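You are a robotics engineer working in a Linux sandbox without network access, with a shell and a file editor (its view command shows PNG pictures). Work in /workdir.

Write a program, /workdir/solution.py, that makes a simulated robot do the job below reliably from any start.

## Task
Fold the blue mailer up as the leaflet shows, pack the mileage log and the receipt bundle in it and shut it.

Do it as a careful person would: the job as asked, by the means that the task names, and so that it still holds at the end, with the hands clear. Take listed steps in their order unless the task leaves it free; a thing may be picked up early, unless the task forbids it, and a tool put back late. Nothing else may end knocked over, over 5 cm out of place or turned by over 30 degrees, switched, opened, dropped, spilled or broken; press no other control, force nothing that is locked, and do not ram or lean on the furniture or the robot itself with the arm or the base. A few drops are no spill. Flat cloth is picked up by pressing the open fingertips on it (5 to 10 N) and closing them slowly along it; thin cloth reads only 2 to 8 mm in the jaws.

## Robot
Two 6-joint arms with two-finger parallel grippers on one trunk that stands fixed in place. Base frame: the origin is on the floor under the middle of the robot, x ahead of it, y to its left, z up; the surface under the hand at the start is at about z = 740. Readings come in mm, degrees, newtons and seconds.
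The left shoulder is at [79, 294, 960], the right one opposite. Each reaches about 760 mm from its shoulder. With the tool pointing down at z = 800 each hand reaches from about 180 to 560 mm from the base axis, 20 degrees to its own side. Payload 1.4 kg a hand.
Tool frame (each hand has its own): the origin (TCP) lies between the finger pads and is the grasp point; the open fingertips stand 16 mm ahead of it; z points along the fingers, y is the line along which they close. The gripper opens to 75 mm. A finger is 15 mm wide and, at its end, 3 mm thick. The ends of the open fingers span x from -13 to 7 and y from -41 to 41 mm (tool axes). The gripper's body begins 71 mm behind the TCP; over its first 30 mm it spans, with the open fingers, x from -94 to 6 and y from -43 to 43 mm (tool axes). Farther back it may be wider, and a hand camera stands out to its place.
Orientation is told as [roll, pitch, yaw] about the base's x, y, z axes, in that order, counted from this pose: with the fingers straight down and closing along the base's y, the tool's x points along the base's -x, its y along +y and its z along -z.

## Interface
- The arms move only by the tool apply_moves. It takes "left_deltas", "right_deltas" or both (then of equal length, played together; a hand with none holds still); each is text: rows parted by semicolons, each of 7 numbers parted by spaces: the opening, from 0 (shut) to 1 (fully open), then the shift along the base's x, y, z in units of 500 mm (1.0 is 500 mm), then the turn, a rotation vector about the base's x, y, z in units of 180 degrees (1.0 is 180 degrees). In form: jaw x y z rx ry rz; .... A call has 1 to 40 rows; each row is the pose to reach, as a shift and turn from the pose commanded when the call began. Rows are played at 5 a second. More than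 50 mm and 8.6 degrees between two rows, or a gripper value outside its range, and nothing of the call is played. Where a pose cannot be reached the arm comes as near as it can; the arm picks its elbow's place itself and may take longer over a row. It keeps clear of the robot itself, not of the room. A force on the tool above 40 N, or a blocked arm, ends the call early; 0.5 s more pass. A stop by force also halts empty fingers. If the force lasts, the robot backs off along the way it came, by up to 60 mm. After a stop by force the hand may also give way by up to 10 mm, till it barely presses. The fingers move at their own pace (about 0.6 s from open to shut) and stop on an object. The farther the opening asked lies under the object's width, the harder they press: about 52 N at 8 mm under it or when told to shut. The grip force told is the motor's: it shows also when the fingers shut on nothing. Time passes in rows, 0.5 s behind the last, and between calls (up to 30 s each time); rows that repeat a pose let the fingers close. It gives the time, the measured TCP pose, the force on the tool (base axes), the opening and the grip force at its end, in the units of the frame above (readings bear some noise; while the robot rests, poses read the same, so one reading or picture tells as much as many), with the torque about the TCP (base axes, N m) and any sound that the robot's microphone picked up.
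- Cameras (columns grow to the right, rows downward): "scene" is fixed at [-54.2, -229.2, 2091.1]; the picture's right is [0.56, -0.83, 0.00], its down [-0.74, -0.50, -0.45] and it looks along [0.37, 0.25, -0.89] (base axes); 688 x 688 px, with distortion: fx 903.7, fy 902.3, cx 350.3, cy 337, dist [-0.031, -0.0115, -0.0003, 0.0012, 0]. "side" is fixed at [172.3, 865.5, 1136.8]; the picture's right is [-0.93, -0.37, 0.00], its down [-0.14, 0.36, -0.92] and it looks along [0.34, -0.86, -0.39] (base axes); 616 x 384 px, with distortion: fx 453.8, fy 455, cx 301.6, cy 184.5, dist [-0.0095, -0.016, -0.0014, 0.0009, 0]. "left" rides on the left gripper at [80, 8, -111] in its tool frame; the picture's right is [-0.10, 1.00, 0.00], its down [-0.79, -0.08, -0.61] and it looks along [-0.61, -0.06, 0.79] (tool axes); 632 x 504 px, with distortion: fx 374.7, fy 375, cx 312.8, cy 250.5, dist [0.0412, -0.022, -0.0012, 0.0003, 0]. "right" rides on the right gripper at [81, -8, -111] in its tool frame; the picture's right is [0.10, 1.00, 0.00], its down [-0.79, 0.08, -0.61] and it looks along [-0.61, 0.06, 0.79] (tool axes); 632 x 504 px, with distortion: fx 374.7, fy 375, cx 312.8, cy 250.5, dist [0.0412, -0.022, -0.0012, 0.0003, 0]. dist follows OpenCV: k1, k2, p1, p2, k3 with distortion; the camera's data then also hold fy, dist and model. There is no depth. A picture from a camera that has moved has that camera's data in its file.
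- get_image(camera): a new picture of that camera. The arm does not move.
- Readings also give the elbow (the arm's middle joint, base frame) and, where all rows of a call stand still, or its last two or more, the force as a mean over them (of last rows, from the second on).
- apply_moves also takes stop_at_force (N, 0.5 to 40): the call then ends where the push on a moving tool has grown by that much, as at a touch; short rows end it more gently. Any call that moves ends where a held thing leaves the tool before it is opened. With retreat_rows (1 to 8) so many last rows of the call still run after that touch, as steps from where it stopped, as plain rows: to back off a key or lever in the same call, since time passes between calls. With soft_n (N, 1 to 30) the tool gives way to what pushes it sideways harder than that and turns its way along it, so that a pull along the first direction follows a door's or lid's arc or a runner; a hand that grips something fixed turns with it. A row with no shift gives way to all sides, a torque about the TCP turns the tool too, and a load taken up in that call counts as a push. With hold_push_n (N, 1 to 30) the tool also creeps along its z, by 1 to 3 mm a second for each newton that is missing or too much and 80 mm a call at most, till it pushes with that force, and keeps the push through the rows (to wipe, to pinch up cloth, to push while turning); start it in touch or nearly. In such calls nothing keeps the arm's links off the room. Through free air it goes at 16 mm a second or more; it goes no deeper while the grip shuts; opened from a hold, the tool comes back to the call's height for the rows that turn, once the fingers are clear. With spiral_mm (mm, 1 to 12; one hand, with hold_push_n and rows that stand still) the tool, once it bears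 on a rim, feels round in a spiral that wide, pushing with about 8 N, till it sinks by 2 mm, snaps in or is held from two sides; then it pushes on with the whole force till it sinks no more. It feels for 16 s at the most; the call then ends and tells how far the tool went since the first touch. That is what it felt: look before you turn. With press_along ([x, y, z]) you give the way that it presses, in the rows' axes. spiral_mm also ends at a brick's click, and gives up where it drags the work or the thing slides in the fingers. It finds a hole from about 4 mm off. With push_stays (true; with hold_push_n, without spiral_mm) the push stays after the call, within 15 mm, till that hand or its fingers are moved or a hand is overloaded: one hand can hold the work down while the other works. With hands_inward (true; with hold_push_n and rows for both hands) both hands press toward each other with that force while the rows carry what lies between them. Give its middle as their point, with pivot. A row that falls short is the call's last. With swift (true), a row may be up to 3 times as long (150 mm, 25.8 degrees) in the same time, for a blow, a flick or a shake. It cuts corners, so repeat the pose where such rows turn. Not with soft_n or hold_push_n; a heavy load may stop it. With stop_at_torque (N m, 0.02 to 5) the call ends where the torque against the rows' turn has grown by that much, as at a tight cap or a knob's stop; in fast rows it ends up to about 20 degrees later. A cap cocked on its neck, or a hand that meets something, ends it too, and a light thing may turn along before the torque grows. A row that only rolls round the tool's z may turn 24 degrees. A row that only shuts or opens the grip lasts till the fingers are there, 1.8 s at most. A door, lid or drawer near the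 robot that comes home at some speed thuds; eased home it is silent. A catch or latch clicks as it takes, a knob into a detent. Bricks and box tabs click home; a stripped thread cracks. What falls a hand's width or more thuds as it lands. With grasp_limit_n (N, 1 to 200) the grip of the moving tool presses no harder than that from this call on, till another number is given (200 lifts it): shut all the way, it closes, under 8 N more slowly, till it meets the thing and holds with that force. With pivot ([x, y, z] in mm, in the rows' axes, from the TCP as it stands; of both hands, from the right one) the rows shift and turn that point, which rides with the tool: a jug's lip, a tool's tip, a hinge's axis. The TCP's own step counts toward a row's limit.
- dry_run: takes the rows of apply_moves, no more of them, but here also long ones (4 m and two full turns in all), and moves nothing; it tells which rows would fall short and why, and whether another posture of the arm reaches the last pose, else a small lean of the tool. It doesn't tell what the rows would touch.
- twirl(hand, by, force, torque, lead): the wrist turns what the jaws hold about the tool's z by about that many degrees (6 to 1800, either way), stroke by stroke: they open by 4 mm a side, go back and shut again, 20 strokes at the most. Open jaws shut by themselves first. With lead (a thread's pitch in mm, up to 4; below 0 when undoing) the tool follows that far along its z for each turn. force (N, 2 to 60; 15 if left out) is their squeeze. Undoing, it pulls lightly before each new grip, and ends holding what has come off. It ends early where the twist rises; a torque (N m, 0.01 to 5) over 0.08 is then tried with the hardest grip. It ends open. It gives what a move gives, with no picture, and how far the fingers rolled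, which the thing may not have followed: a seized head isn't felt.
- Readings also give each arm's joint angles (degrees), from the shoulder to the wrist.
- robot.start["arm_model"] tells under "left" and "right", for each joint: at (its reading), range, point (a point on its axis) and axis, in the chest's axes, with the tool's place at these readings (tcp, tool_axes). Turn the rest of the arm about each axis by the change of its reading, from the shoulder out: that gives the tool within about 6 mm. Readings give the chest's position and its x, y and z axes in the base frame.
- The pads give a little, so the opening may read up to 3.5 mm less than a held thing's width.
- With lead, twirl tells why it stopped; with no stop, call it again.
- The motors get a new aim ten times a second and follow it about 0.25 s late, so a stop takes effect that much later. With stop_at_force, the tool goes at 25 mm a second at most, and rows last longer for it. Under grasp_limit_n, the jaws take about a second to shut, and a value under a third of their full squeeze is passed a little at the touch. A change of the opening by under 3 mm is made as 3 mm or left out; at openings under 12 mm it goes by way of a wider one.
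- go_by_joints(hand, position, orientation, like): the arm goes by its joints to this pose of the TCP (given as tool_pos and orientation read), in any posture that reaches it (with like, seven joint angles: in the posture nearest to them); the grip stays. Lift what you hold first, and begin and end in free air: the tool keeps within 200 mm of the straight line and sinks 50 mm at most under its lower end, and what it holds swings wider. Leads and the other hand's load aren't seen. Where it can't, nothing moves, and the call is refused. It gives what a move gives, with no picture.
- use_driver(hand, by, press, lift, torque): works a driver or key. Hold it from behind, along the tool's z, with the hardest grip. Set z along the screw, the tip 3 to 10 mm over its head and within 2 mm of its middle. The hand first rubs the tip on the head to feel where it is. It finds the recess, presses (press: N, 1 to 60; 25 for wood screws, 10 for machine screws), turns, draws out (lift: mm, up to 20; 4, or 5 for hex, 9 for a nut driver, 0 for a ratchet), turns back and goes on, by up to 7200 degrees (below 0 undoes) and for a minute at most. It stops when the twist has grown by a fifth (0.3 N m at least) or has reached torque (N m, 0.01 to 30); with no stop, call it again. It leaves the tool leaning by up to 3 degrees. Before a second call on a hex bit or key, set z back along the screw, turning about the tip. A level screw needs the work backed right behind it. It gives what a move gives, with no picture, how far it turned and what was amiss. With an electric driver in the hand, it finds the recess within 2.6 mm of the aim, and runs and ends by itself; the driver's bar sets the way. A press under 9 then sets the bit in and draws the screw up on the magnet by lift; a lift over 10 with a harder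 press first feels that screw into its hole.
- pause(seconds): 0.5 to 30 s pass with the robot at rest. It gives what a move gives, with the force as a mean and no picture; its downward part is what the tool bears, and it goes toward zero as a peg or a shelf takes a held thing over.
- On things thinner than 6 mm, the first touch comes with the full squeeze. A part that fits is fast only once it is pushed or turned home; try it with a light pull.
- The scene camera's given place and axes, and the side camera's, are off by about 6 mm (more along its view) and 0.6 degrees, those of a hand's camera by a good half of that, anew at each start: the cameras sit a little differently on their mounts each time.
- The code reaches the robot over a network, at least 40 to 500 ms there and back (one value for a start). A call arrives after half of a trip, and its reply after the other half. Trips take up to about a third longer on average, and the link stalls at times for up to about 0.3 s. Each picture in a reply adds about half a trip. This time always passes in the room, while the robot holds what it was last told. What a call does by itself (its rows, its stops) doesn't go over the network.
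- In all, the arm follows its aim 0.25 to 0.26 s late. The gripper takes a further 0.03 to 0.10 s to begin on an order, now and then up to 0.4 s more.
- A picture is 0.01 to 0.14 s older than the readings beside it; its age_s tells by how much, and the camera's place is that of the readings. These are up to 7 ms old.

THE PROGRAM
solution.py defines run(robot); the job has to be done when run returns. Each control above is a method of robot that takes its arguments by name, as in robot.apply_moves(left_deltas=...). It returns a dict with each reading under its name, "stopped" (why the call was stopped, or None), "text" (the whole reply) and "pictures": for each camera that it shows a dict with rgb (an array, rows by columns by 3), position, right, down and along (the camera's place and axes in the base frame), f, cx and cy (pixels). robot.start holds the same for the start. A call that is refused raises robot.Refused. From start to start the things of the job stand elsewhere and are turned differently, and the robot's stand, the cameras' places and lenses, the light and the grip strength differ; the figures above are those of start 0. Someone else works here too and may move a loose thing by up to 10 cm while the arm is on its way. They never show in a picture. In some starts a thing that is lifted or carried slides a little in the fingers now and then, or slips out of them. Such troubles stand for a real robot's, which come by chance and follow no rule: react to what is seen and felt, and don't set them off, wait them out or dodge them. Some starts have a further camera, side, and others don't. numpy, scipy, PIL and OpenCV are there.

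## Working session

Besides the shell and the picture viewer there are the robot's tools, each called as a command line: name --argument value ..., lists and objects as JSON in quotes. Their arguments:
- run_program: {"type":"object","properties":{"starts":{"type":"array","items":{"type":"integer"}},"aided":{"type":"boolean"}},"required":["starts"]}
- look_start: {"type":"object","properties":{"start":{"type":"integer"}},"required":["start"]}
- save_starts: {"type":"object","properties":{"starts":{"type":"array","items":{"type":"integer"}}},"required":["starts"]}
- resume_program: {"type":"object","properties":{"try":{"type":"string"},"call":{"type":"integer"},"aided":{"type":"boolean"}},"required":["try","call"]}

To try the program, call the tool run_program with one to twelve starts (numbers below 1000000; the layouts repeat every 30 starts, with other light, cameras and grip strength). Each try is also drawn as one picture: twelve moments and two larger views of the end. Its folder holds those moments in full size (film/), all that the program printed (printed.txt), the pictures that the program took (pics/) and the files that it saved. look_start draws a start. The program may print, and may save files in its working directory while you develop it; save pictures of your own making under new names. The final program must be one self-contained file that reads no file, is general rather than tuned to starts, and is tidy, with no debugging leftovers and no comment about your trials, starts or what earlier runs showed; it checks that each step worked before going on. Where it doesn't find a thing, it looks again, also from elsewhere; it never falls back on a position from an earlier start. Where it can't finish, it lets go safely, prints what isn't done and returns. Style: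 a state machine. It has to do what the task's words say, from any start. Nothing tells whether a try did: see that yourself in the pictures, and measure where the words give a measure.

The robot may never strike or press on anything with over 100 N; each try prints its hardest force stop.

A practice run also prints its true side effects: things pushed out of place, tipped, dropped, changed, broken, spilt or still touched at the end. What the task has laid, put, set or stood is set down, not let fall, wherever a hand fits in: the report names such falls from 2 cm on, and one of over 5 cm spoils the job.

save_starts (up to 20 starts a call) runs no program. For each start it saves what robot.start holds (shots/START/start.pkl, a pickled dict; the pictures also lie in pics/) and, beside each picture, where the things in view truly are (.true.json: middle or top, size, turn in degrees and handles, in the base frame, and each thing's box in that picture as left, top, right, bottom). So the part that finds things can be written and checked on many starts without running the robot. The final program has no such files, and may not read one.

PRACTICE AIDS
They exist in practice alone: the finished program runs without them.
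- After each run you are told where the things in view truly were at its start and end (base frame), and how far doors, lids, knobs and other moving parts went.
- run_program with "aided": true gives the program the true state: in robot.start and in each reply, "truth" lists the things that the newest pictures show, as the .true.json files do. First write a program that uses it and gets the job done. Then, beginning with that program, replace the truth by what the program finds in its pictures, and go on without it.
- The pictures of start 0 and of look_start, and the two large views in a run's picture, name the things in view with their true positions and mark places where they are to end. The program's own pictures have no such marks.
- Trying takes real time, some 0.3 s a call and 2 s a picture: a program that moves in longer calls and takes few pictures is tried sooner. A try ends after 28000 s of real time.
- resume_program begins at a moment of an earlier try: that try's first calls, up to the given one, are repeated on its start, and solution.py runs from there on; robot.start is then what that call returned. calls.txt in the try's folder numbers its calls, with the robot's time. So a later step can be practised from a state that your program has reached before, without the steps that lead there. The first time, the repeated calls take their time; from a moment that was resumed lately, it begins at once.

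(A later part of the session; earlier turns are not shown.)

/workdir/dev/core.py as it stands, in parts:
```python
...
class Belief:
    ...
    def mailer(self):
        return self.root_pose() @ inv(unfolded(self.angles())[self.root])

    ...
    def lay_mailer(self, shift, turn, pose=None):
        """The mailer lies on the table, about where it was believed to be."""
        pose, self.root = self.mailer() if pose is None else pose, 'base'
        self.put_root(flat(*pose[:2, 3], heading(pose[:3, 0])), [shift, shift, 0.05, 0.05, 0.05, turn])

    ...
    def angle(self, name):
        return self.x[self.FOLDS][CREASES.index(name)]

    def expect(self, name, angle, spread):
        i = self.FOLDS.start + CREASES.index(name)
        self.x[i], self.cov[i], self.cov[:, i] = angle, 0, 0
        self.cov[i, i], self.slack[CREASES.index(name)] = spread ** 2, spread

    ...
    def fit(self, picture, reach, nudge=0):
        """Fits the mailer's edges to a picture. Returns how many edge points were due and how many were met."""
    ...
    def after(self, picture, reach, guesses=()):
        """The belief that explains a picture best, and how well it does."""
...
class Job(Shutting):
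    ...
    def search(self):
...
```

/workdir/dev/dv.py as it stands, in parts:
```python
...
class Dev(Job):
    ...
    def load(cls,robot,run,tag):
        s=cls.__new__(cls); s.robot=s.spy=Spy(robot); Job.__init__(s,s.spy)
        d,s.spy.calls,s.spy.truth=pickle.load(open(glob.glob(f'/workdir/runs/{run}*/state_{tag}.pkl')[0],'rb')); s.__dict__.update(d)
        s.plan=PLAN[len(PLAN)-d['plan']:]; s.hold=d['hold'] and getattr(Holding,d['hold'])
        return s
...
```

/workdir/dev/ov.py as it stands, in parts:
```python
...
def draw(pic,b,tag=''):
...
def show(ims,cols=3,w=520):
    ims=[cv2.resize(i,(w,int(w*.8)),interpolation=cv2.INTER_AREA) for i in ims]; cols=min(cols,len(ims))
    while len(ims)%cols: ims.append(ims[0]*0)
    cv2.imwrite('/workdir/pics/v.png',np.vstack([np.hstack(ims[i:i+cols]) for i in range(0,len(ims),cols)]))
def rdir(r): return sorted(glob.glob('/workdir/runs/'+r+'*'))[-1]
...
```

```bash
cd /workdir; python3 - <<'E'
import pickle,glob,numpy as np,sys
sys.path.insert(0,'dev')
from dv import *
for n in range(77,99):
    f=glob.glob(f'runs/122_start36/snap_{n:03d}_*')[0]; p=pickle.load(open(f,'rb'))
    T=p['truth']; r=p['read']
    print(n,p['cam'],r['t'],np.round(T['blue mailer']['centre']),T['blue mailer']['yaw']+90,T['blue mailer']['tilt'],{k:T[k]['now'] for k in('lid','tuck flap','left lid wing','right lid wing','back wall')},'w',r['left_width'],'F',r['left_ft_force'],r['left_tool_pos'],'G',r['left_gripper_force'])
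E
python3 dev/sheet.py -r 122_start36 -s 78 97 -c right,side -n 5 -w 330
```

```text
77 left 680.5 [393. 136. 741.] 9.0 0 {'lid': -0.2, 'tuck flap': 55.6, 'left lid wing': 89.3, 'right lid wing': 90.8, 'back wall': 90.4} w 44.1 F [-0.8, 0.2, -0.6] [433.1, 187.0, 949.5] G 0.1
78 right 685.1 [392. 136. 741.] 9.0 0 {'lid': 11.3, 'tuck flap': 120.4, 'left lid wing': 89.3, 'right lid wing': 90.8, 'back wall': 91.4} w 33.6 F [0.8, 0.0, 4.2] [409.2, 167.0, 875.4] G 0.9
79 right 686.8 [389. 135. 741.] 10.0 0 {'lid': 9.7, 'tuck flap': 132.7, 'left lid wing': 89.3, 'right lid wing': 90.8, 'back wall': 91.4} w 33.4 F [2.0, 0.0, 3.7] [404.7, 166.9, 867.0] G 0.6
80 right 688.7 [384. 134. 741.] 10.0 0 {'lid': 14.6, 'tuck flap': 135.2, 'left lid wing': 89.3, 'right lid wing': 90.8, 'back wall': 91.4} w 33.4 F [2.3, 0.3, 2.6] [391.6, 164.8, 861.1] G 1.3
81 right 690.6 [373. 132. 741.] 10.0 0 {'lid': 17.0, 'tuck flap': 137.9, 'left lid wing': 89.3, 'right lid wing': 90.8, 'back wall': 91.4} w 33.4 F [1.5, 0.2, 2.9] [378.4, 163.2, 856.2] G 1.4
82 right 692.4 [362. 132. 741.] 11.0 0 {'lid': 22.6, 'tuck flap': 140.1, 'left lid wing': 89.3, 'right lid wing': 90.8, 'back wall': 91.4} w 33.4 F [2.3, 0.4, 3.3] [362.0, 162.4, 849.3] G 2.1
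83 right 694.3 [350. 131. 741.] 9.0 0 {'lid': 28.7, 'tuck flap': 140.8, 'left lid wing': 89.3, 'right lid wing': 90.8, 'back wall': 91.4} w 33.6 F [1.1, -0.2, 3.6] [347.0, 161.7, 839.6] G 2.3
84 right 696.0 [350. 131. 741.] 9.0 0 {'lid': 36.5, 'tuck flap': 140.9, 'left lid wing': 89.3, 'right lid wing': 90.8, 'back wall': 91.4} w 33.6 F [0.6, 0.9, 3.3] [344.6, 161.1, 828.0] G 3.0
85 right 697.9 [350. 131. 741.] 9.0 0 {'lid': 45.5, 'tuck flap': 140.6, 'left lid wing': 89.3, 'right lid wing': 90.8, 'back wall': 91.4} w 33.6 F [0.3, 0.3, 5.8] [342.3, 160.0, 816.5] G 3.1
86 right 699.1 [350. 131. 741.] 9.0 0 {'lid': 45.7, 'tuck flap': 140.5, 'left lid wing': 89.3, 'right lid wing': 90.8, 'back wall': 91.4} w 33.6 F [3.8, 0.3, 2.7] [341.9, 160.0, 816.5] G 3.1
87 right 700.4 [348. 131. 741.] 9.0 0 {'lid': 45.8, 'tuck flap': 140.4, 'left lid wing': 89.3, 'right lid wing': 90.8, 'back wall': 91.4} w 33.6 F [2.4, 0.3, 2.7] [340.3, 160.0, 816.1] G 3.5
88 right 701.7 [348. 131. 741.] 9.0 0 {'lid': 45.8, 'tuck flap': 140.4, 'left lid wing': 89.3, 'right lid wing': 90.8, 'back wall': 91.4} w 33.6 F [2.7, -0.5, 3.2] [340.3, 160.0, 816.0] G 4.1
89 right 703.0 [347. 130. 741.] 9.0 0 {'lid': 45.8, 'tuck flap': 140.3, 'left lid wing': 89.3, 'right lid wing': 90.8, 'back wall': 91.4} w 33.6 F [1.8, 0.3, 3.0] [339.1, 159.8, 816.3] G 3.4
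90 right 704.2 [345. 131. 741.] 9.0 0 {'lid': 45.9, 'tuck flap': 140.4, 'left lid wing': 89.3, 'right lid wing': 90.8, 'back wall': 91.4} w 33.8 F [2.3, 0.3, -0.5] [337.2, 160.1, 816.4] G 3.7
91 right 705.5 [345. 131. 741.] 9.0 0 {'lid': 45.9, 'tuck flap': 140.4, 'left lid wing': 89.3, 'right lid wing': 90.8, 'back wall': 91.4} w 33.6 F [2.0, 0.4, 2.2] [337.1, 160.0, 816.2] G 3.6
92 scene 706.7 [345. 131. 741.] 9.0 0 {'lid': 45.9, 'tuck flap': 140.4, 'left lid wing': 89.3, 'right lid wing': 90.8, 'back wall': 91.4} w 33.6 F [3.0, -1.3, 1.6] [337.3, 160.3, 816.2] G 4.1
93 left 706.7 [345. 131. 741.] 9.0 0 {'lid': 45.9, 'tuck flap': 140.4, 'left lid wing': 89.3, 'right lid wing': 90.8, 'back wall': 91.4} w 33.6 F [3.0, -1.3, 1.6] [337.3, 160.3, 816.2] G 4.1
94 right 706.7 [345. 131. 741.] 9.0 0 {'lid': 45.9, 'tuck flap': 140.4, 'left lid wing': 89.3, 'right lid wing': 90.8, 'back wall': 91.4} w 33.6 F [3.0, -1.3, 1.6] [337.3, 160.3, 816.2] G 4.1
95 side 706.7 [345. 131. 741.] 9.0 0 {'lid': 45.9, 'tuck flap': 140.4, 'left lid wing': 89.3, 'right lid wing': 90.8, 'back wall': 91.4} w 33.6 F [3.0, -1.3, 1.6] [337.3, 160.3, 816.2] G 4.1
96 right 733.3 [261. 379. 846.] 120.0 35 {'lid': 7.1, 'tuck flap': 139.2, 'left lid wing': 89.3, 'right lid wing': 90.5, 'back wall': 89.5} w 34.4 F [-0.3, -1.1, -1.6] [272.4, 423.2, 949.0] G 3.5
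97 right 771.4 [361. 266. 741.] 45.0 0 {'lid': 11.3, 'tuck flap': 67.6, 'left lid wing': 89.2, 'right lid wing': 90.4, 'back wall': 89.3} w 54.4 F [-1.1, 0.6, -0.4] [272.5, 421.8, 952.3] G 0.0
98 scene 779.1 [361. 266. 741.] 45.0 0 {'lid': 11.3, 'tuck flap': 67.6, 'left lid wing': 89.2, 'right lid wing': 90.4, 'back wall': 89.3} w 54.4 F [-0.3, -0.8, -0.4] [272.6, 421.9, 952.3] G 0.1
/workdir/runs/122_start36
```

View /workdir/pics/v.png

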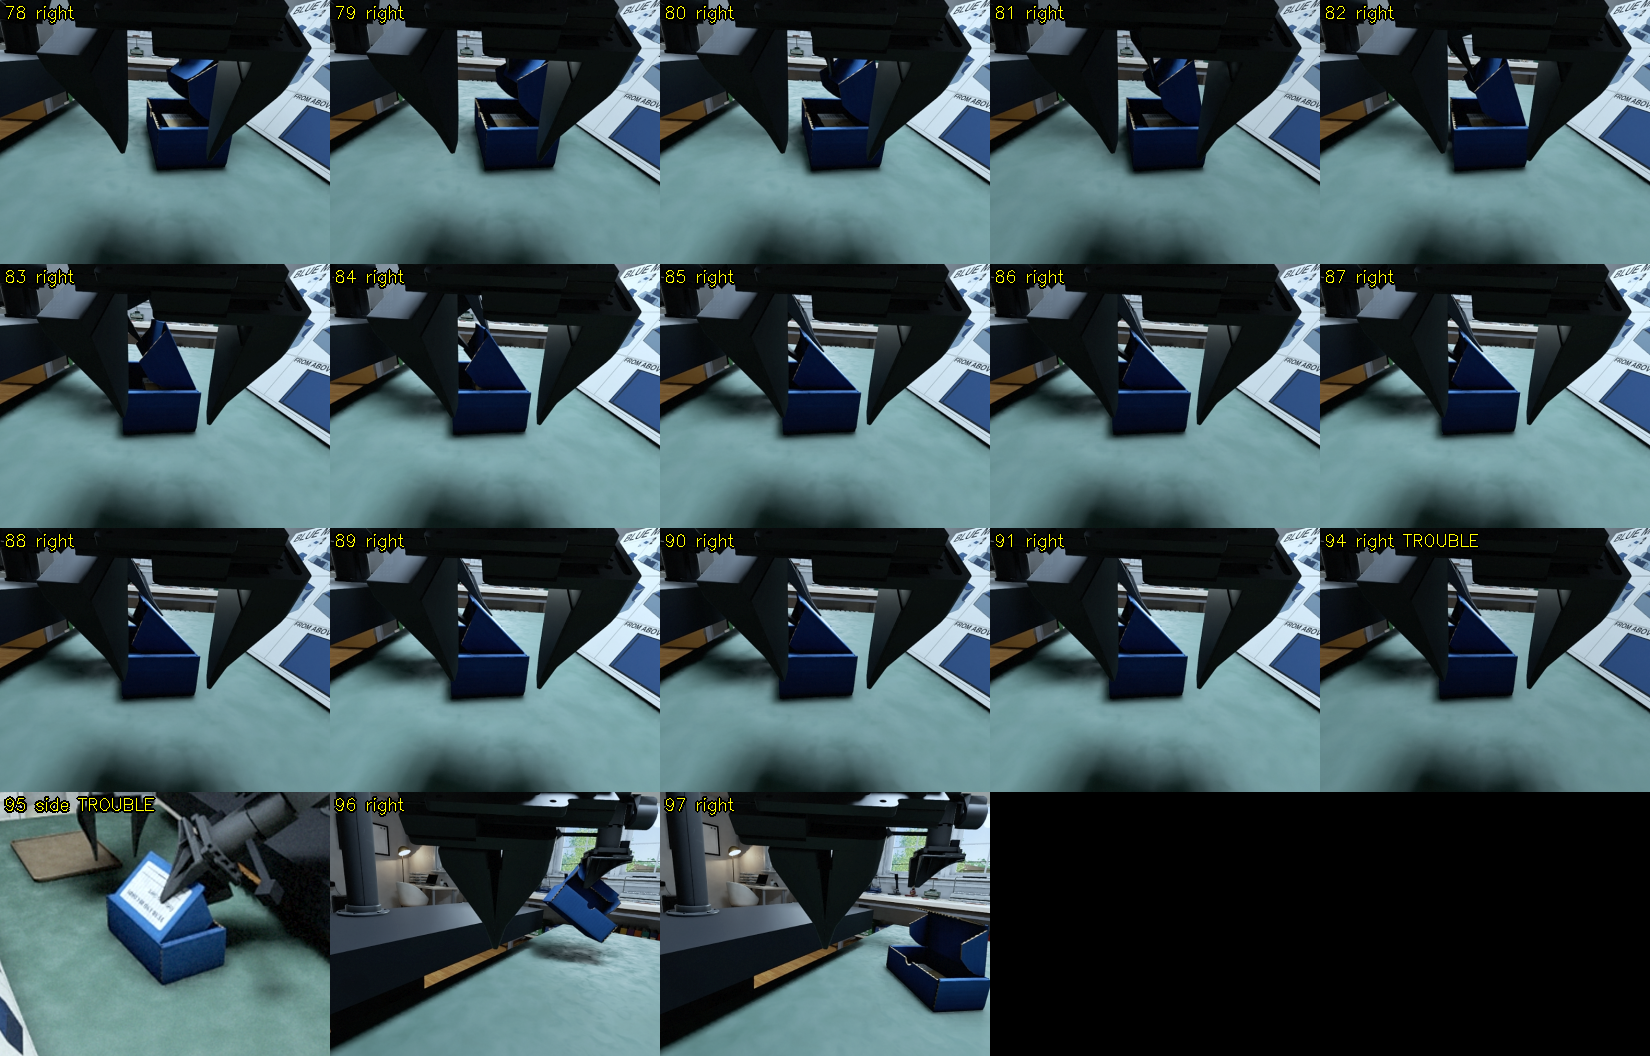

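```bash
cd /workdir; cat dev/ov.py; sed -n 1,72p src/c_vision.py
```

```text
"""overlay of the stored belief, refitted, on snaps: ov.py run n1 n2 ..."""
import sys,glob,pickle,cv2,numpy as np,os
from core import *
def arms_of(run):
    N=int(run.split('start')[-1]); st=pickle.load(open(sorted(glob.glob(run+'/state_*.pkl') or glob.glob(f'/workdir/runs/*start{N}/state_*.pkl'))[0],'rb'))[0]; return st['arms']
def load(run,n):
    p=pickle.load(open(glob.glob(f'{run}/snap_{n:03d}_*.pkl')[0],'rb'))
    pic=Picture(p['cam'],p); pic.joints,pic.mount,pic.width=p.get('joints'),p.get('mount'),p.get('width')
    if 'hidden' in p: pic.hidden=np.unpackbits(p['hidden'])[:pic.blue.size].reshape(pic.blue.shape)
    b=Belief(arms_of(run)); b.x,b.cov,b.anchor,b.root=p['x'].copy(),p['cov'].copy(),p['anchor'].copy(),p['root']
    b.slack=p.get('slack',np.where(abs(b.x[Belief.FOLDS])<1,.1,np.where(abs(b.x[Belief.FOLDS]-90)<1.5,1.5,5)))
    if pic.name in HANDS: b.last_joints={pic.name:pic.joints+30}
    return p,pic,b
def draw(pic,b,tag=''):
    e,_=b.edges(pic,b.camera(pic),b.mailer(),b.angles())
    im=np.ascontiguousarray(pic.rgb[...,::-1]); im=(255*(im/255.)**.8).astype(np.uint8); im[pic.hidden>0]=im[pic.hidden>0]*.6+[0,0,60]
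    if len(e.panel):
        off,found=find_edges(pic.blue,e.pixels,e.normals,np.full(len(e.panel),4.))
        for u,ok in zip(e.pixels,found&(abs(off)<2)): cv2.circle(im,tuple(u.round().astype(int)),2,(0,255,0) if ok else (0,0,255),-1)
    if pic.name in HANDS: im=np.ascontiguousarray(im[::-1,::-1])
    else:
        u=pic.project(put(inv(b.camera(pic)),b.mailer()[:3,3])); k=2.2
        im=cv2.warpAffine(im,np.array([[k,0,316-k*u[0]],[0,k,252-k*u[1]]]),(632,504),flags=cv2.INTER_CUBIC)
    cv2.putText(im,tag,(4,18),0,.55,(0,0,0),3);cv2.putText(im,tag,(4,18),0,.55,(0,255,255),1); return im
def show(ims,cols=3,w=520):
    ims=[cv2.resize(i,(w,int(w*.8)),interpolation=cv2.INTER_AREA) for i in ims]; cols=min(cols,len(ims))
    while len(ims)%cols: ims.append(ims[0]*0)
    cv2.imwrite('/workdir/pics/v.png',np.vstack([np.hstack(ims[i:i+cols]) for i in range(0,len(ims),cols)]))
def rdir(r): return sorted(glob.glob('/workdir/runs/'+r+'*'))[-1]
if __name__=='__main__':
    ims=[]
    for a in sys.argv[1:]:
        if ':' in a: r,a=a.split(':'); run=rdir(r)
        p,pic,b=load(run,int(a)); b,(d,m)=b.after(pic,25); ims.append(draw(pic,b,f'{a} {p["cam"]} {m}/{d} {p["tag"]}'))
    show(ims)

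# ---------------------------------------------------------------- pictures

class Picture:
    def __init__(self, name, data):
        self.name, self.rgb = name, np.asarray(data['rgb'])
        self.pose = frame(squared_up(np.array([data['right'], data['down'], data['along']], float).T), data['position'])
        self.focal = np.array([data['f'], data.get('fy', data['f'])], float)
        self.centre = np.array([data['cx'], data['cy']], float)
        self.dist = np.array(data.get('dist', [0] * 5), float)
        r, g, b = np.moveaxis(self.rgb.astype(np.float32), 2, 0)
        # Where blue card is overexposed, its blue is restored from its red.
        b = b + np.clip((b - 242) / 8, 0, 1) * np.clip((g - r - 42) / 18, 0, 1) * np.maximum(0, 2.05 * r - b)
        light = 2 * b + g + r
        blue = (2 * b - g - r - 0.04 * light) / (cv2.GaussianBlur(light, (0, 0), 3) + 40)
        self.blue = cv2.GaussianBlur(np.maximum(blue, -0.05), (0, 0), 0.7)
        self.hidden = np.zeros(self.blue.shape, np.uint8)
        self.joints = self.mount = self.width = None

    def project(self, points):
        """Pixels of points given in the camera's own axes."""
        z = np.maximum(points[..., 2], 1e-3)
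        x, y = points[..., 0] / z, points[..., 1] / z
        k1, k2, p1, p2, k3 = self.dist
        r2 = np.minimum(x * x + y * y, 2.0)
        g = 1 + r2 * (k1 + r2 * (k2 + r2 * k3))
        return self.centre + self.focal * np.stack([x * g + 2 * p1 * x * y + p2 * (r2 + 2 * x * x),
                                                    y * g + 2 * p2 * x * y + p1 * (r2 + 2 * y * y)], -1)

    def shows(self, pixels, margin=4):
        h, w = self.blue.shape
        inside = np.all((pixels > margin) & (pixels < [w - 1 - margin, h - 1 - margin]), -1)
        index = np.clip(pixels, 0, [w - 1, h - 1]).astype(int)
        return inside & (self.hidden[index[..., 1], index[..., 0]] == 0)

    def hide(self, hulls, grow=15):
        """Marks what lies behind convex bodies, given in the camera's axes."""
        mask = np.zeros_like(self.hidden)
        for hull in hulls:
            hull = hull[hull[:, 2] > 5]
            if len(hull):
                cv2.fillConvexPoly(mask, cv2.convexHull(np.clip(self.project(hull), -3e3, 3e3).astype(np.int32)), 1)
        self.hidden |= cv2.dilate(mask, np.ones((grow, grow), np.uint8))


def sample(image, pixels):
    pixels = pixels.astype(np.float32)
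    return cv2.remap(image, pixels[..., 0], pixels[..., 1], cv2.INTER_LINEAR, borderMode=cv2.BORDER_REPLICATE)


def edge_response(image, pixels, normals, radius):
    """How much the image falls off across each edge at offsets from -radius to radius, and its value beyond."""
    offsets = np.arange(-radius - 2, radius + 3.0)
    line = pixels[:, None] + normals[:, None] * offsets[:, None]
    along = (normals[:, ::-1] * [-2, 2])[:, None]
    profile = (sample(image, line - along) + sample(image, line) + sample(image, line + along)) / 3
    beyond = (profile[:, 3:-1] + profile[:, 4:]) / 2
    return (profile[:, :-4] + profile[:, 1:-3]) / 2 - beyond, np.minimum(profile[:, 3:-1], profile[:, 4:])


def find_edges(image, pixels, normals, radii):
    """Offset of the best step from blue to not blue along each normal, and whether there is one."""
    radius = int(radii.max()) + 1
    step, beyond = edge_response(image, pixels, normals, radius)
    far = np.arange(-radius, radius + 1) / radii[:, None]
    score = np.where((np.abs(far) <= 1) & (beyond < 0.16), np.minimum(step, 0.3) * (1 - 0.5 * far ** 2), 0)
    score[:, 1:-1] *= (step[:, 1:-1] >= step[:, :-2]) & (step[:, 1:-1] >= step[:, 2:])
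    best, rows = score[:, 1:-1].argmax(1) + 1, np.arange(len(pixels))
    a, b, c = step[rows, best - 1], step[rows, best], step[rows, best + 1]
    return best - radius + np.clip(0.5 * (a - c) / np.minimum(a - 2 * b + c, -1e-6), -1, 1), score[rows, best] > 0.05
```

```bash
cd /workdir; sed -n 105,359p src/c_vision.py
```

```text
def find_outline(picture, camera, angles, middle, reach):
    """The best place on the table for the mailer's outline on the blue in a picture, within reach of a point."""
    xs, ys = np.add.outer(middle[:2], [-reach, reach])
    step, pad = 4.0, 64
    grid = np.stack(np.meshgrid(np.arange(xs[0] - pad * step, xs[1] + pad * step + 1, step),
                                np.arange(ys[0] - pad * step, ys[1] + pad * step + 1, step), indexing='ij'), -1)
    seen = put(inv(camera), np.dstack([grid, np.full(grid.shape[:2], TABLE + CARD)]))
    pixels = picture.project(seen)
    r, g, b = np.moveaxis(sample(cv2.GaussianBlur(picture.rgb, (0, 0), 1), pixels).astype(np.float32), 2, 0)
    known = picture.shows(pixels) & (seen[..., 2] > 20)
    blue = known & (sample(picture.blue, pixels) > 0.14) & (b > 50)
    green = known & ~blue & (g > r + 0.08 * g) & (g > 0.93 * b) & (g > 30)
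    best, eye = (-np.inf, None), camera[:3, 3]
    for yaw in range(-69, 70, 3):
        inside = np.zeros((2 * pad + 1, 2 * pad + 1), np.uint8)
        for name, pose in unfolded(angles).items():
            corners = put(flat(*middle[:2], yaw) @ pose, np.insert(PANELS[name].outline, 2, CARD, 1))
            shadow = eye + (corners - eye) * (TABLE + CARD - eye[2]) / (corners[:, 2:] - eye[2]) - middle
            cv2.fillPoly(inside, [np.round(shadow[:, 1::-1] / step + pad).astype(np.int32)], 1)
        rim = cv2.dilate(inside, np.ones((9, 9), np.uint8)) - inside
        score = cv2.matchTemplate(blue.astype(np.float32) - green, inside.astype(np.float32) - rim, cv2.TM_CCORR)
        i, j = np.unravel_index(score.argmax(), score.shape)
        if score[i, j] / inside.sum() > best[0]:
            best = (score[i, j] / inside.sum(), flat(xs[0] + i * step, ys[0] + j * step, yaw))
    return best[1]


def find_lid(picture, seen_from, angles):
    """The lid angle that best explains the blue that stands out beyond the outline of the shut mailer."""
    def covered(lid):
        mask = np.zeros_like(picture.hidden)
        for name, pose in unfolded({**angles, 'lid': lid}).items():
            corners = put(seen_from @ pose, np.insert(PANELS[name].outline, 2, CARD / 2, 1))
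            cv2.fillPoly(mask, [picture.project(corners).round().astype(np.int32)], 1)
        return mask

    beyond = (cv2.dilate(covered(90), np.ones((9, 9), np.uint8)) | picture.hidden) == 0
    votes = np.where(picture.blue > 0.14, 1, -1) * beyond
    return max(range(90, -1, -3), key=lambda lid: np.sum(votes * covered(lid)) - 25 * (lid < 90))


# ---------------------------------------------------------------- what the robot believes

Edges = namedtuple('Edges', 'panel world pixels normals gradient')


class Sighting(namedtuple('Sighting', 'due met')):
    def worth(self):
        return self.met - 0.5 * (self.due - self.met)

    def share(self):
        return self.met / max(self.due, 1)

    def fails(self):
        return self.met < 0.45 * self.due - 8


class Belief:
    """A Kalman filter over the arms' and cameras' errors, the mailer's place and its fold angles."""

    OFFSETS = {'left': slice(0, 6), 'right': slice(15, 21)}
    FOOT = {'left': slice(6, 9), 'right': slice(21, 24)}
    MOUNT = {'left': slice(9, 15), 'right': slice(24, 30), 'scene': slice(30, 36)}
    PLACE, FOLDS = slice(36, 42), slice(42, 42 + len(CREASES))

    def __init__(self, arms):
        self.arms = arms
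        per_arm = [2.2] * 6 + [3] * 3 + [3, 3, 8] + [0.3] * 3
        spread = np.array(per_arm * 2 + [6, 6, 18, 0.5, 0.5, 0.5] + [1] * 6 + [0.1] * len(CREASES))
        self.x, self.cov = np.zeros(len(spread)), np.diag(spread ** 2.0)
        self.anchor, self.root, self.last_joints = np.eye(4), 'base', {}
        self.slack = np.full(len(CREASES), 0.1)  # by how much each fold may change unseen

    def copy(self):
        twin = copy.copy(self)
        twin.x, twin.cov, twin.slack = self.x.copy(), self.cov.copy(), self.slack.copy()
        return twin

    def root_pose(self):
        change = self.x[self.PLACE]
        return frame(rot(change[3:]) @ self.anchor[:3, :3], self.anchor[:3, 3] + change[:3])

    def mailer(self):
        return self.root_pose() @ inv(unfolded(self.angles())[self.root])

    def put_root(self, pose, spread=None):
        self.anchor, self.x[self.PLACE] = pose, 0
        if spread is not None:
            self.cov[self.PLACE], self.cov[:, self.PLACE] = 0, 0
            self.loosen(self.PLACE, spread)

    def hang_from(self, name):
        """From now on the other panels' places follow from this one's."""
        self.put_root(self.mailer() @ unfolded(self.angles())[name])
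        self.root = name

    def lay_mailer(self, shift, turn, pose=None):
        """The mailer lies on the table, about where it was believed to be."""
        pose, self.root = self.mailer() if pose is None else pose, 'base'
        self.put_root(flat(*pose[:2, 3], heading(pose[:3, 0])), [shift, shift, 0.05, 0.05, 0.05, turn])

    def angles(self):
        return dict(zip(CREASES, self.x[self.FOLDS]))

    def angle(self, name):
        return self.x[self.FOLDS][CREASES.index(name)]

    def expect(self, name, angle, spread):
        i = self.FOLDS.start + CREASES.index(name)
        self.x[i], self.cov[i], self.cov[:, i] = angle, 0, 0
        self.cov[i, i], self.slack[CREASES.index(name)] = spread ** 2, spread

    def loosen(self, part, spread):
        self.cov[part, part] += np.diag(np.square(spread))

    def tool(self, hand, joints):
        return frame(p=self.x[self.FOOT[hand]]) @ self.arms[hand].forward(joints + self.x[self.OFFSETS[hand]])

    def joints_for(self, hand, pose, near):
        offsets = self.x[self.OFFSETS[hand]]
        q, error = self.arms[hand].solve(frame(p=-self.x[self.FOOT[hand]]) @ pose, near + offsets)
        return q - offsets, error

    def mount_error(self, name):
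        error = self.x[self.MOUNT[name]]
        return frame(rot(error[3:]), error[:3])

    def camera(self, picture):
        if picture.name in HANDS:
            return self.tool(picture.name, picture.joints) @ picture.mount @ self.mount_error(picture.name)
        return picture.pose @ self.mount_error(picture.name)

    def update(self, J, residual, noise):
        gain = self.cov @ J.T @ inv(J @ self.cov @ J.T + np.eye(len(J)) * noise ** 2)
        self.x = self.x + gain @ residual
        self.cov = self.cov - gain @ J @ self.cov

    def see_fingertips(self, picture):
        part = self.MOUNT[picture.name]
        for tip, pixel in find_fingertips(picture, picture.mount @ self.mount_error(picture.name)):
            def shown(error):
                return picture.project(put(inv(picture.mount @ frame(rot(error[3:]), error[:3])), tip))
            J, error = np.zeros((2, len(self.x))), self.x[part]
            J[:, part] = np.array([(shown(error + 0.01 * e) - shown(error)) / 0.01 for e in np.eye(6)]).T
            miss = pixel - shown(error)
            if miss @ inv(J @ self.cov @ J.T + np.eye(2)) @ miss < 16:
                self.update(J, miss, 1.0)

    def edges(self, picture, camera, mailer, angles):
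        """The edges that should show as the end of a blue face."""
        poses = {name: mailer @ pose for name, pose in unfolded(angles).items()}
        stack, eye = np.array([poses[name] for name in NAMES])[EDGE_PANEL], camera[:3, 3]
        middle = np.einsum('nij,nj->ni', stack[:, :3, :3], EDGE_PLACE) + stack[:, :3, 3]
        out = np.einsum('nij,nj->ni', stack[:, :3, :3], EDGE_OUT)
        sight = unit(eye - middle)
        facing = np.sum(stack[:, :3, 2] * sight, 1)
        face = stack[:, :3, 2] * np.sign(facing)[:, None]
        rounded = unit(np.cross(sight, np.cross(out, face)))
        world, back = middle + np.where(EDGE_CUT[:, None], face, rounded) * CARD / 2, inv(camera)
        local = put(back, world)
        pixels = picture.project(local)
        motion = np.stack([picture.project(local + 0.1 * back[:3, k]) - pixels for k in range(3)], -1) / 0.1
        along = np.einsum('nij,nj->ni', motion, np.cross(face, out))
        normals = unit(along[:, ::-1] * [-1, 1] + 1e-9)
        gradient = np.einsum('ni,nij->nj', normals, motion)
        sign = np.sign(np.sum(gradient * out, 1))[:, None]
        normals, gradient = normals * sign, gradient * sign
        cut_shows = EDGE_CUT & (-CARD * np.sum(gradient * face, 1) > 2)
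        clear = first_hit(poses, eye, middle - 1.5 * out)[1] == EDGE_PANEL
        share, _ = first_hit(poses, eye, world + np.where(EDGE_CUT[:, None], 4 * unit(gradient), 0))
        ok = clear & (np.isinf(share) | cut_shows & (share > 1.02)) & (np.abs(facing) > 0.15)
        ok &= (local[:, 2] > 30) & picture.shows(pixels)
        return Edges(EDGE_PANEL[ok], world[ok], pixels[ok], normals[ok], gradient[ok]), poses

    def edge_jacobian(self, picture, camera, edges, poses):
        """How far each edge moves along its normal, in pixels, with each part of the state."""
        J = np.zeros((len(edges.panel), len(self.x)))

        def turning(points, axes):
            return np.radians(np.einsum('nk,njk->nj', edges.gradient, np.cross(axes, edges.world[:, None] - points)))

        J[:, self.MOUNT[picture.name]] = -np.c_[edges.gradient @ camera[:3, :3], turning(camera[:3, 3], camera[:3, :3].T)]
        if picture.name in HANDS:
            _, points, axes = self.arms[picture.name].chain(picture.joints + self.x[self.OFFSETS[picture.name]])
            J[:, self.OFFSETS[picture.name]] = -turning(points, axes)
            J[:, self.FOOT[picture.name]] = -edges.gradient
        J[:, self.PLACE] = np.c_[edges.gradient, turning(poses[self.root][:3, 3], np.eye(3))]
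        hinges = np.array([put(poses[name], PANELS[name].hinge) for name in CREASES])
        axes = np.array([poses[name][:3, :3] @ np.cross(PANELS[name].out, EZ) for name in CREASES])
        J[:, self.FOLDS] = turning(hinges, axes) * (CARRIED[edges.panel] - CARRIED[NAMES.index(self.root)])
        return J

    def fit(self, picture, reach, nudge=0):
        """Fits the mailer's edges to a picture. Returns how many edge points were due and how many were met."""
        if picture.name in HANDS:
            moved = np.abs(picture.joints - self.last_joints.get(picture.name, picture.joints))
            self.loosen(self.OFFSETS[picture.name], 0.04 + 0.15 * np.tanh(moved / 15))
            self.last_joints = {**self.last_joints, picture.name: picture.joints}
        prior, weight = self.x, inv(self.cov)
        self.x = prior + nudge
        for limit in reach * np.array([1, 0.8, 0.6, 0.45, 0.3, 0.2, 0.15, 0.1, 0.1]):
            camera = self.camera(picture)
            edges, poses = self.edges(picture, camera, self.mailer(), self.angles())
            if len(edges.panel) < 10:
                self.x = prior
                return Sighting(0, 0)
            J = self.edge_jacobian(picture, camera, edges, poses)
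            radii = np.clip(2.5 * np.sqrt(np.sum(J @ self.cov * J, 1)), 4, max(limit, 4))
            offsets, found = find_edges(picture.blue, edges.pixels, edges.normals, radii)
            found &= picture.shows(edges.pixels + offsets[:, None] * edges.normals)
            step, scale = np.zeros(len(prior)), np.maximum(1, radii / 5)
            for _ in range(4):
                w = found / (1 + ((offsets - J @ step) / scale) ** 2) / (1.5 * scale) ** 2
                cov = inv(weight + J.T @ (J * w[:, None]))
                step = cov @ (J.T @ (w * offsets) + weight @ (prior - self.x))
            self.x = self.x + step
        self.cov = (cov + cov.T) / 2
        self.put_root(self.root_pose())
        return Sighting(len(found), np.sum(found & (np.abs(offsets - J @ step) < 2)))

    def first_fit(self, picture):
        """For a camera that may be far off: the best of fits from many beginnings, and how well it does."""
        nudges = np.random.default_rng(0).multivariate_normal(0 * self.x, self.cov, 30, method='eigh')
        fits = []
        for nudge in [0, *nudges]:
            rival = self.copy()
            fits.append((rival, rival.fit(picture, 45, nudge)))
            if fits[-1][1].share() > 0.85:
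                break
        return max(fits, key=lambda fit: fit[1].worth())

    def rivals(self, guesses):
        """This belief, some in which everything has shifted, and one for each guess at a fold angle."""
        yield self.copy()
        aloft = self.mailer()[2, 3] > TABLE + 5
        for shift, guess in [(5, None)] + [(3, guess) for guess in guesses] + [(14, None)]:
            rival = self.copy()
            rival.loosen(self.PLACE, shift * np.array([1, 1, aloft, 0.6 * aloft, 0.6 * aloft, 0.6]))
            rival.loosen(self.FOLDS, self.slack)
            if guess:
                rival.expect(*guess, 7)
            yield rival

    def after(self, picture, reach, guesses=()):
        """The belief that explains a picture best, and how well it does."""
        self.loosen(self.FOLDS, self.slack / 4)
        best, best_seen = None, None
        for rival in self.rivals(guesses):
            seen = rival.fit(picture, reach if best is None else 1.4 * reach)
            if best is None or seen.worth() > best_seen.worth() + 3 + 0.04 * seen.due:
                best, best_seen = rival, seen
            if not guesses and seen.met >= 0.85 * seen.due:
                break
        return best, best_seen
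```

```bash
cd /workdir/dev; cat > t1.py <<'E'
from ov import *
np.set_printoptions(precision=1,suppress=True,linewidth=200)
run=rdir(sys.argv[1]); ims=[]
for n in range(int(sys.argv[2]),int(sys.argv[3])+1):
    p,pic,b=load(run,n); T=p['truth']; B0=b.mailer()[:3,3]
    a0=b.angle('lid'),b.angle('tuck flap'); s=b.fit(pic,25)
    print(n,'felt %.0f %.0f'%a0,'seen %.0f %.0f'%(b.angle('lid'),b.angle('tuck flap')),'true',T['lid']['now'],T['tuck flap']['now'],s,B0,b.mailer()[:3,3],T['blue mailer']['centre'],'w',p['read']['left_width'])
    ims.append(draw(pic,b,str(n)))
show(ims[:9],3,560)
E
python3 t1.py 122_start36 78 91
```

```text
78 felt 13 118 seen 14 118 true 11.3 120.4 Sighting(due=57, met=np.int64(42)) [392.  140.9 740. ] [392.3 142.8 740. ] [392.0, 136.0, 741.0] w 33.6
79 felt 16 127 seen 13 125 true 9.7 132.7 Sighting(due=65, met=np.int64(51)) [392.3 141.6 740. ] [389.8 141.3 740. ] [389.0, 135.0, 741.0] w 33.4
80 felt 24 127 seen 20 127 true 14.6 135.2 Sighting(due=64, met=np.int64(42)) [389.4 141.1 740. ] [385.6 141.5 740. ] [384.0, 134.0, 741.0] w 33.4
81 felt 30 126 seen 25 126 true 17.0 137.9 Sighting(due=65, met=np.int64(33)) [383.  140.6 740. ] [378.4 140.7 740. ] [373.0, 132.0, 741.0] w 33.4
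82 felt 40 120 seen 40 120 true 22.6 140.1 Sighting(due=53, met=np.int64(25)) [377.4 140.2 740. ] [369.7 140.9 740. ] [362.0, 132.0, 741.0] w 33.4
83 felt 46 122 seen 45 122 true 28.7 140.8 Sighting(due=50, met=np.int64(13)) [368.3 140.1 740. ] [371.3 139.4 740. ] [350.0, 131.0, 741.0] w 33.6
84 felt 55 121 seen 55 121 true 36.5 140.9 Sighting(due=37, met=np.int64(11)) [371.8 141.1 740. ] [372.6 141.  740. ] [350.0, 131.0, 741.0] w 33.6
85 felt 62 122 seen 62 122 true 45.5 140.6 Sighting(due=33, met=np.int64(13)) [372.8 141.  740. ] [371.5 141.  740. ] [350.0, 131.0, 741.0] w 33.6
86 felt 62 124 seen 62 124 true 45.7 140.5 Sighting(due=33, met=np.int64(13)) [371.3 140.9 740. ] [370.5 141.1 740. ] [350.0, 131.0, 741.0] w 33.6
87 felt 62 123 seen 62 123 true 45.8 140.4 Sighting(due=33, met=np.int64(13)) [370.2 141.2 740. ] [369.5 141.2 740. ] [348.0, 131.0, 741.0] w 33.6
88 felt 62 125 seen 61 125 true 45.8 140.4 Sighting(due=37, met=np.int64(15)) [369.3 141.1 740. ] [368.9 141.3 740. ] [348.0, 131.0, 741.0] w 33.6
89 felt 62 123 seen 62 123 true 45.8 140.3 Sighting(due=35, met=np.int64(13)) [368.8 141.2 740. ] [368.1 141.1 740. ] [347.0, 130.0, 741.0] w 33.6
90 felt 62 122 seen 62 122 true 45.9 140.4 Sighting(due=35, met=np.int64(9)) [368.  140.9 740. ] [367.9 141.2 740. ] [345.0, 131.0, 741.0] w 33.8
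91 felt 63 122 seen 63 122 true 45.9 140.4 Sighting(due=35, met=np.int64(9)) [367.9 141.4 740. ] [367.9 141.2 740. ] [345.0, 131.0, 741.0] w 33.6
```

View /workdir/pics/v.png

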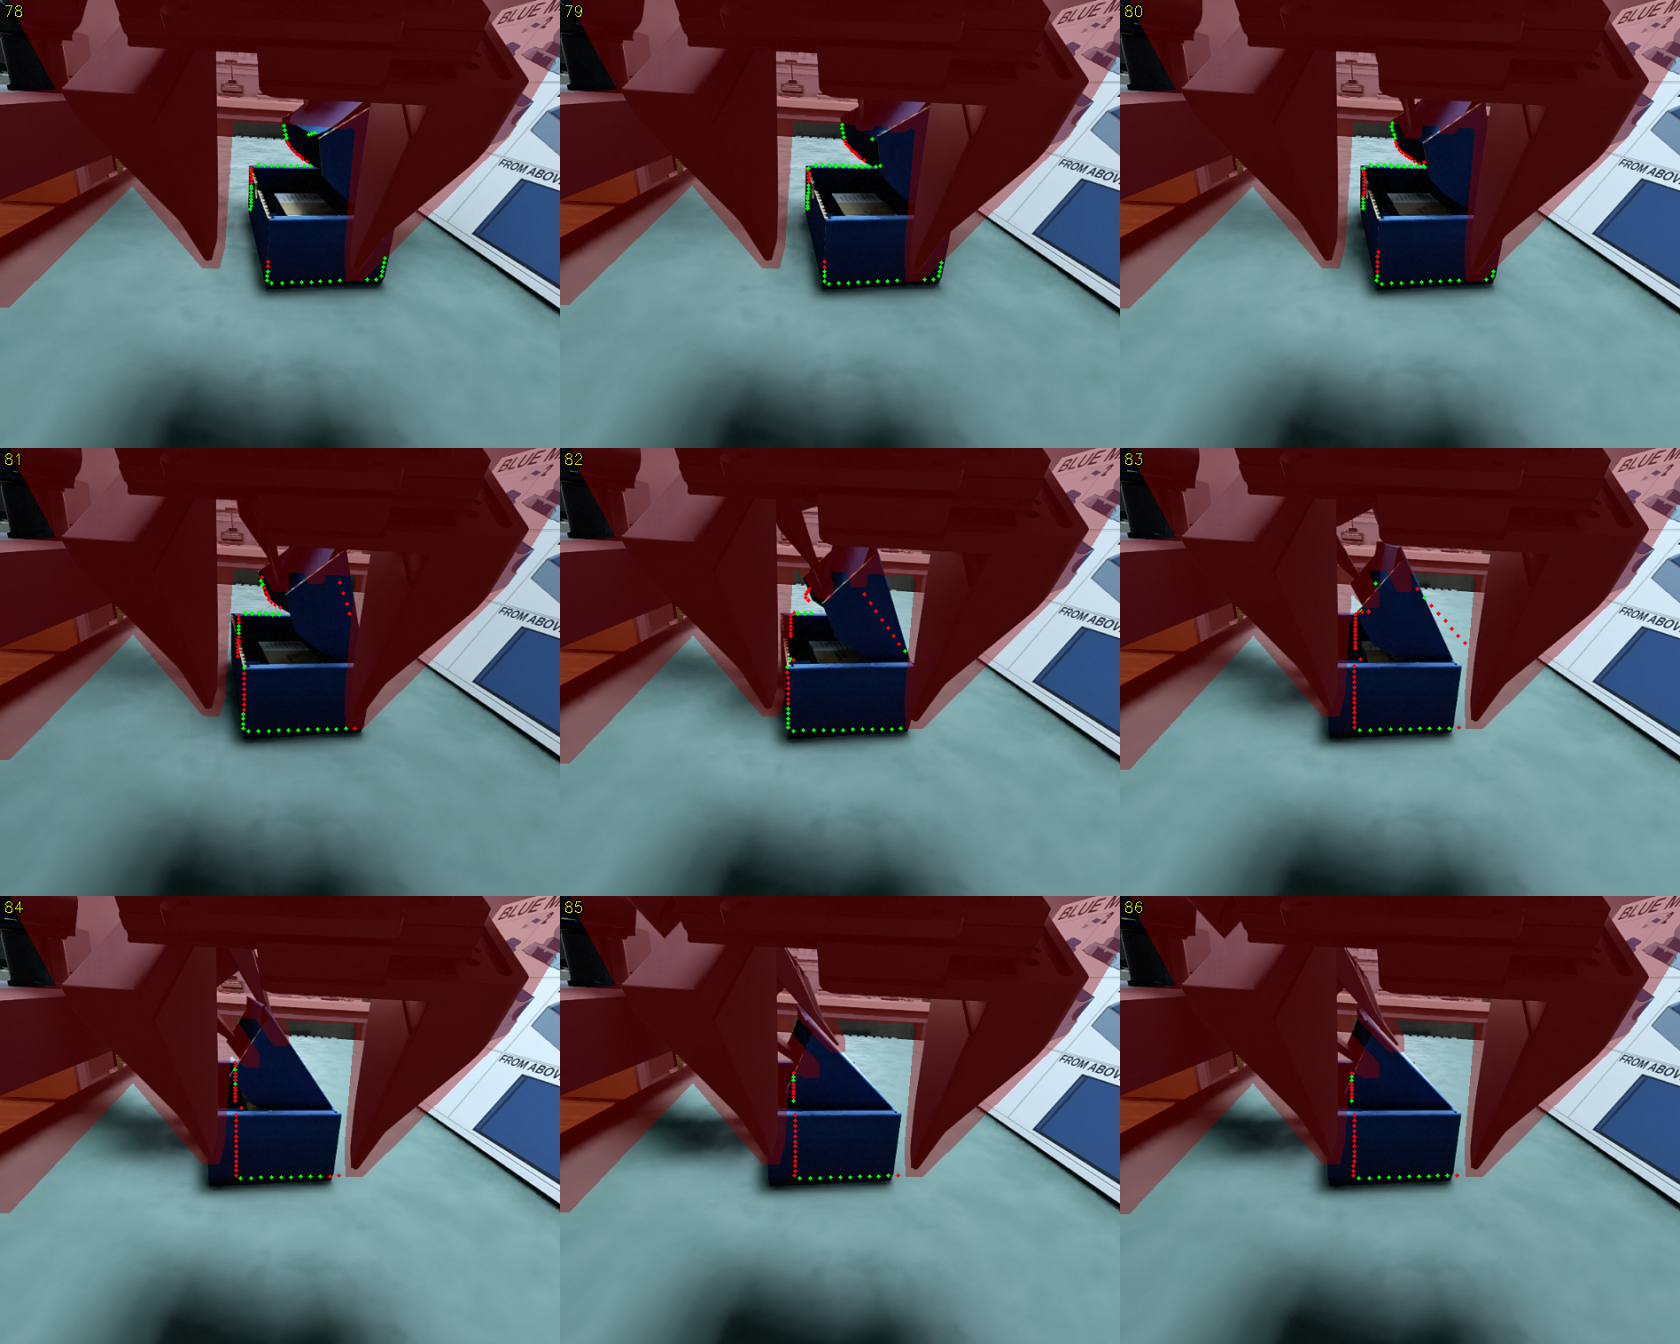

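```bash
cd /workdir/dev; cat > t3.py <<'E'
import glob,pickle,re,sys,numpy as np
for run in sorted(sum((glob.glob(f'/workdir/runs/{r}_*') for r in sys.argv[1:]),[])):
    log=open(run+'/log.txt').read()
    m=re.search(r'CP pre_shut.*\n  look (\d+)',log)
    if not m: continue
    n=int(m[1])+1; o=[]; x0=None
    for f in sorted(glob.glob(run+'/snap_*')):
        k=int(f.split('snap_')[1][:3])
        if k<n: continue
        p=pickle.load(open(f,'rb')); T=p['truth']; c=T['blue mailer']['centre']
        if x0 is None: x0=c[0]; continue
        if p['cam']!='right': break
        o.append('%d:%d/%d'%(c[0]-x0,T['lid']['now'],T['tuck flap']['now']))
    print(run.split('/')[-1],' '.join(o[:12]))
E
python3 t3.py 111 122
```

```text
111_start15 0:14/114 0:15/123 0:21/126 0:30/126 0:40/126 -1:50/126 -1:62/124 -1:65/124 -3:91/88
111_start18 0:13/119 0:14/126 1:16/130 1:22/130 1:29/129 0:34/129 0:47/125 0:58/123 0:68/122 -1:91/88
111_start19 0:17/109 0:23/119 0:27/125 0:35/127 0:45/129 0:53/129 3:61/130 -3:91/88
111_start24 -1:11/119 0:13/126 0:18/130 -1:23/130 -3:32/129 -10:44/126 -15:57/124 -17:67/116 -18:91/88
111_start26 0:11/118 0:17/123 0:26/124 -1:30/130 -1:40/130 -1:49/130 -1:59/129 -2:62/129 -2:63/128 -4:91/88
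111_start28 0:15/112 -1:20/121 -1:26/124 -1:35/124 -1:45/124 -1:53/125 0:61/125 1:63/124 -2:91/88
111_start29 0:13/118 0:14/126 -1:15/131 -2:19/131 -2:24/130 -5:35/127 -7:48/124 -10:59/122 -11:68/121 -11:91/88
111_start9 -1:16/110 -1:24/117 -1:33/119 2:42/121 7:49/122 15:56/121 24:62/121 30:64/120 25:91/88
122_start32 -2:7/124 -2:15/126 -2:23/126 -2:32/126 -2:42/126 -3:51/126 -3:61/125 -3:64/124 -6:91/88
122_start34 0:11/117 0:15/123 0:23/124 -2:29/129 -3:38/129 -3:47/129 -4:58/127 -4:65/126 -6:91/88
122_start36 -1:11/120 -4:9/132 -9:14/135 -20:17/137 -31:22/140 -43:28/140 -43:36/140 -43:45/140 -43:45/140 -45:45/140 -45:45/140 -46:45/140
122_start37 0:16/112 0:25/115 0:35/116 2:42/117 7:49/118 15:54/118 22:62/117 27:64/116 24:91/88
122_start38 -1:11/120 -1:16/125 -1:24/126 -1:33/126 -1:43/126 -1:52/126 -1:61/125 -1:64/125 -2:91/88
122_start40 0:15/111 -1:17/122 -1:20/128 -1:27/130 -1:36/130 -1:46/129 -1:55/129 -1:60/128 -1:61/128 -2:63/127 -5:91/88
122_start41 0:11/118 0:14/124 0:21/126 0:30/126 0:41/126 0:51/126 0:62/126 4:68/121 2:91/88
122_start43 0:12/118 0:15/124 0:21/127 0:31/127 0:40/127 0:50/128 0:60/127 -1:65/126 -3:91/88
122_start44 0:14/116 0:14/125 0:15/131 0:20/132 0:24/131 0:29/131 0:42/128 -1:55/126 -1:68/123 -1:91/88
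122_start46 0:12/112 0:19/119 0:26/122 0:36/123 0:45/124 0:54/124 2:63/124 1:91/88
```

```bash
cd /workdir/dev; cat > t4.py <<'E'
from ov import *
np.set_printoptions(precision=1,suppress=True,linewidth=200)
run=rdir('122_start36'); ims=[]
p,pic,b=load(run,92); T=p['truth']
b.lay_mailer(12,2); b.expect('lid',55,8); b.expect('tuck flap',125,8)
ims.append(draw(pic,b,'before'))
b,s=b.after(pic,25); print(s,b.mailer()[:3,3],b.angle('lid'),b.angle('tuck flap'))
ims.append(draw(pic,b,'after'))
show(ims,2,700)
E
python3 t4.py
```

```text
Sighting(due=63, met=np.int64(39)) [344.2 134.3 740. ] 54.99890179470499 125.0
```

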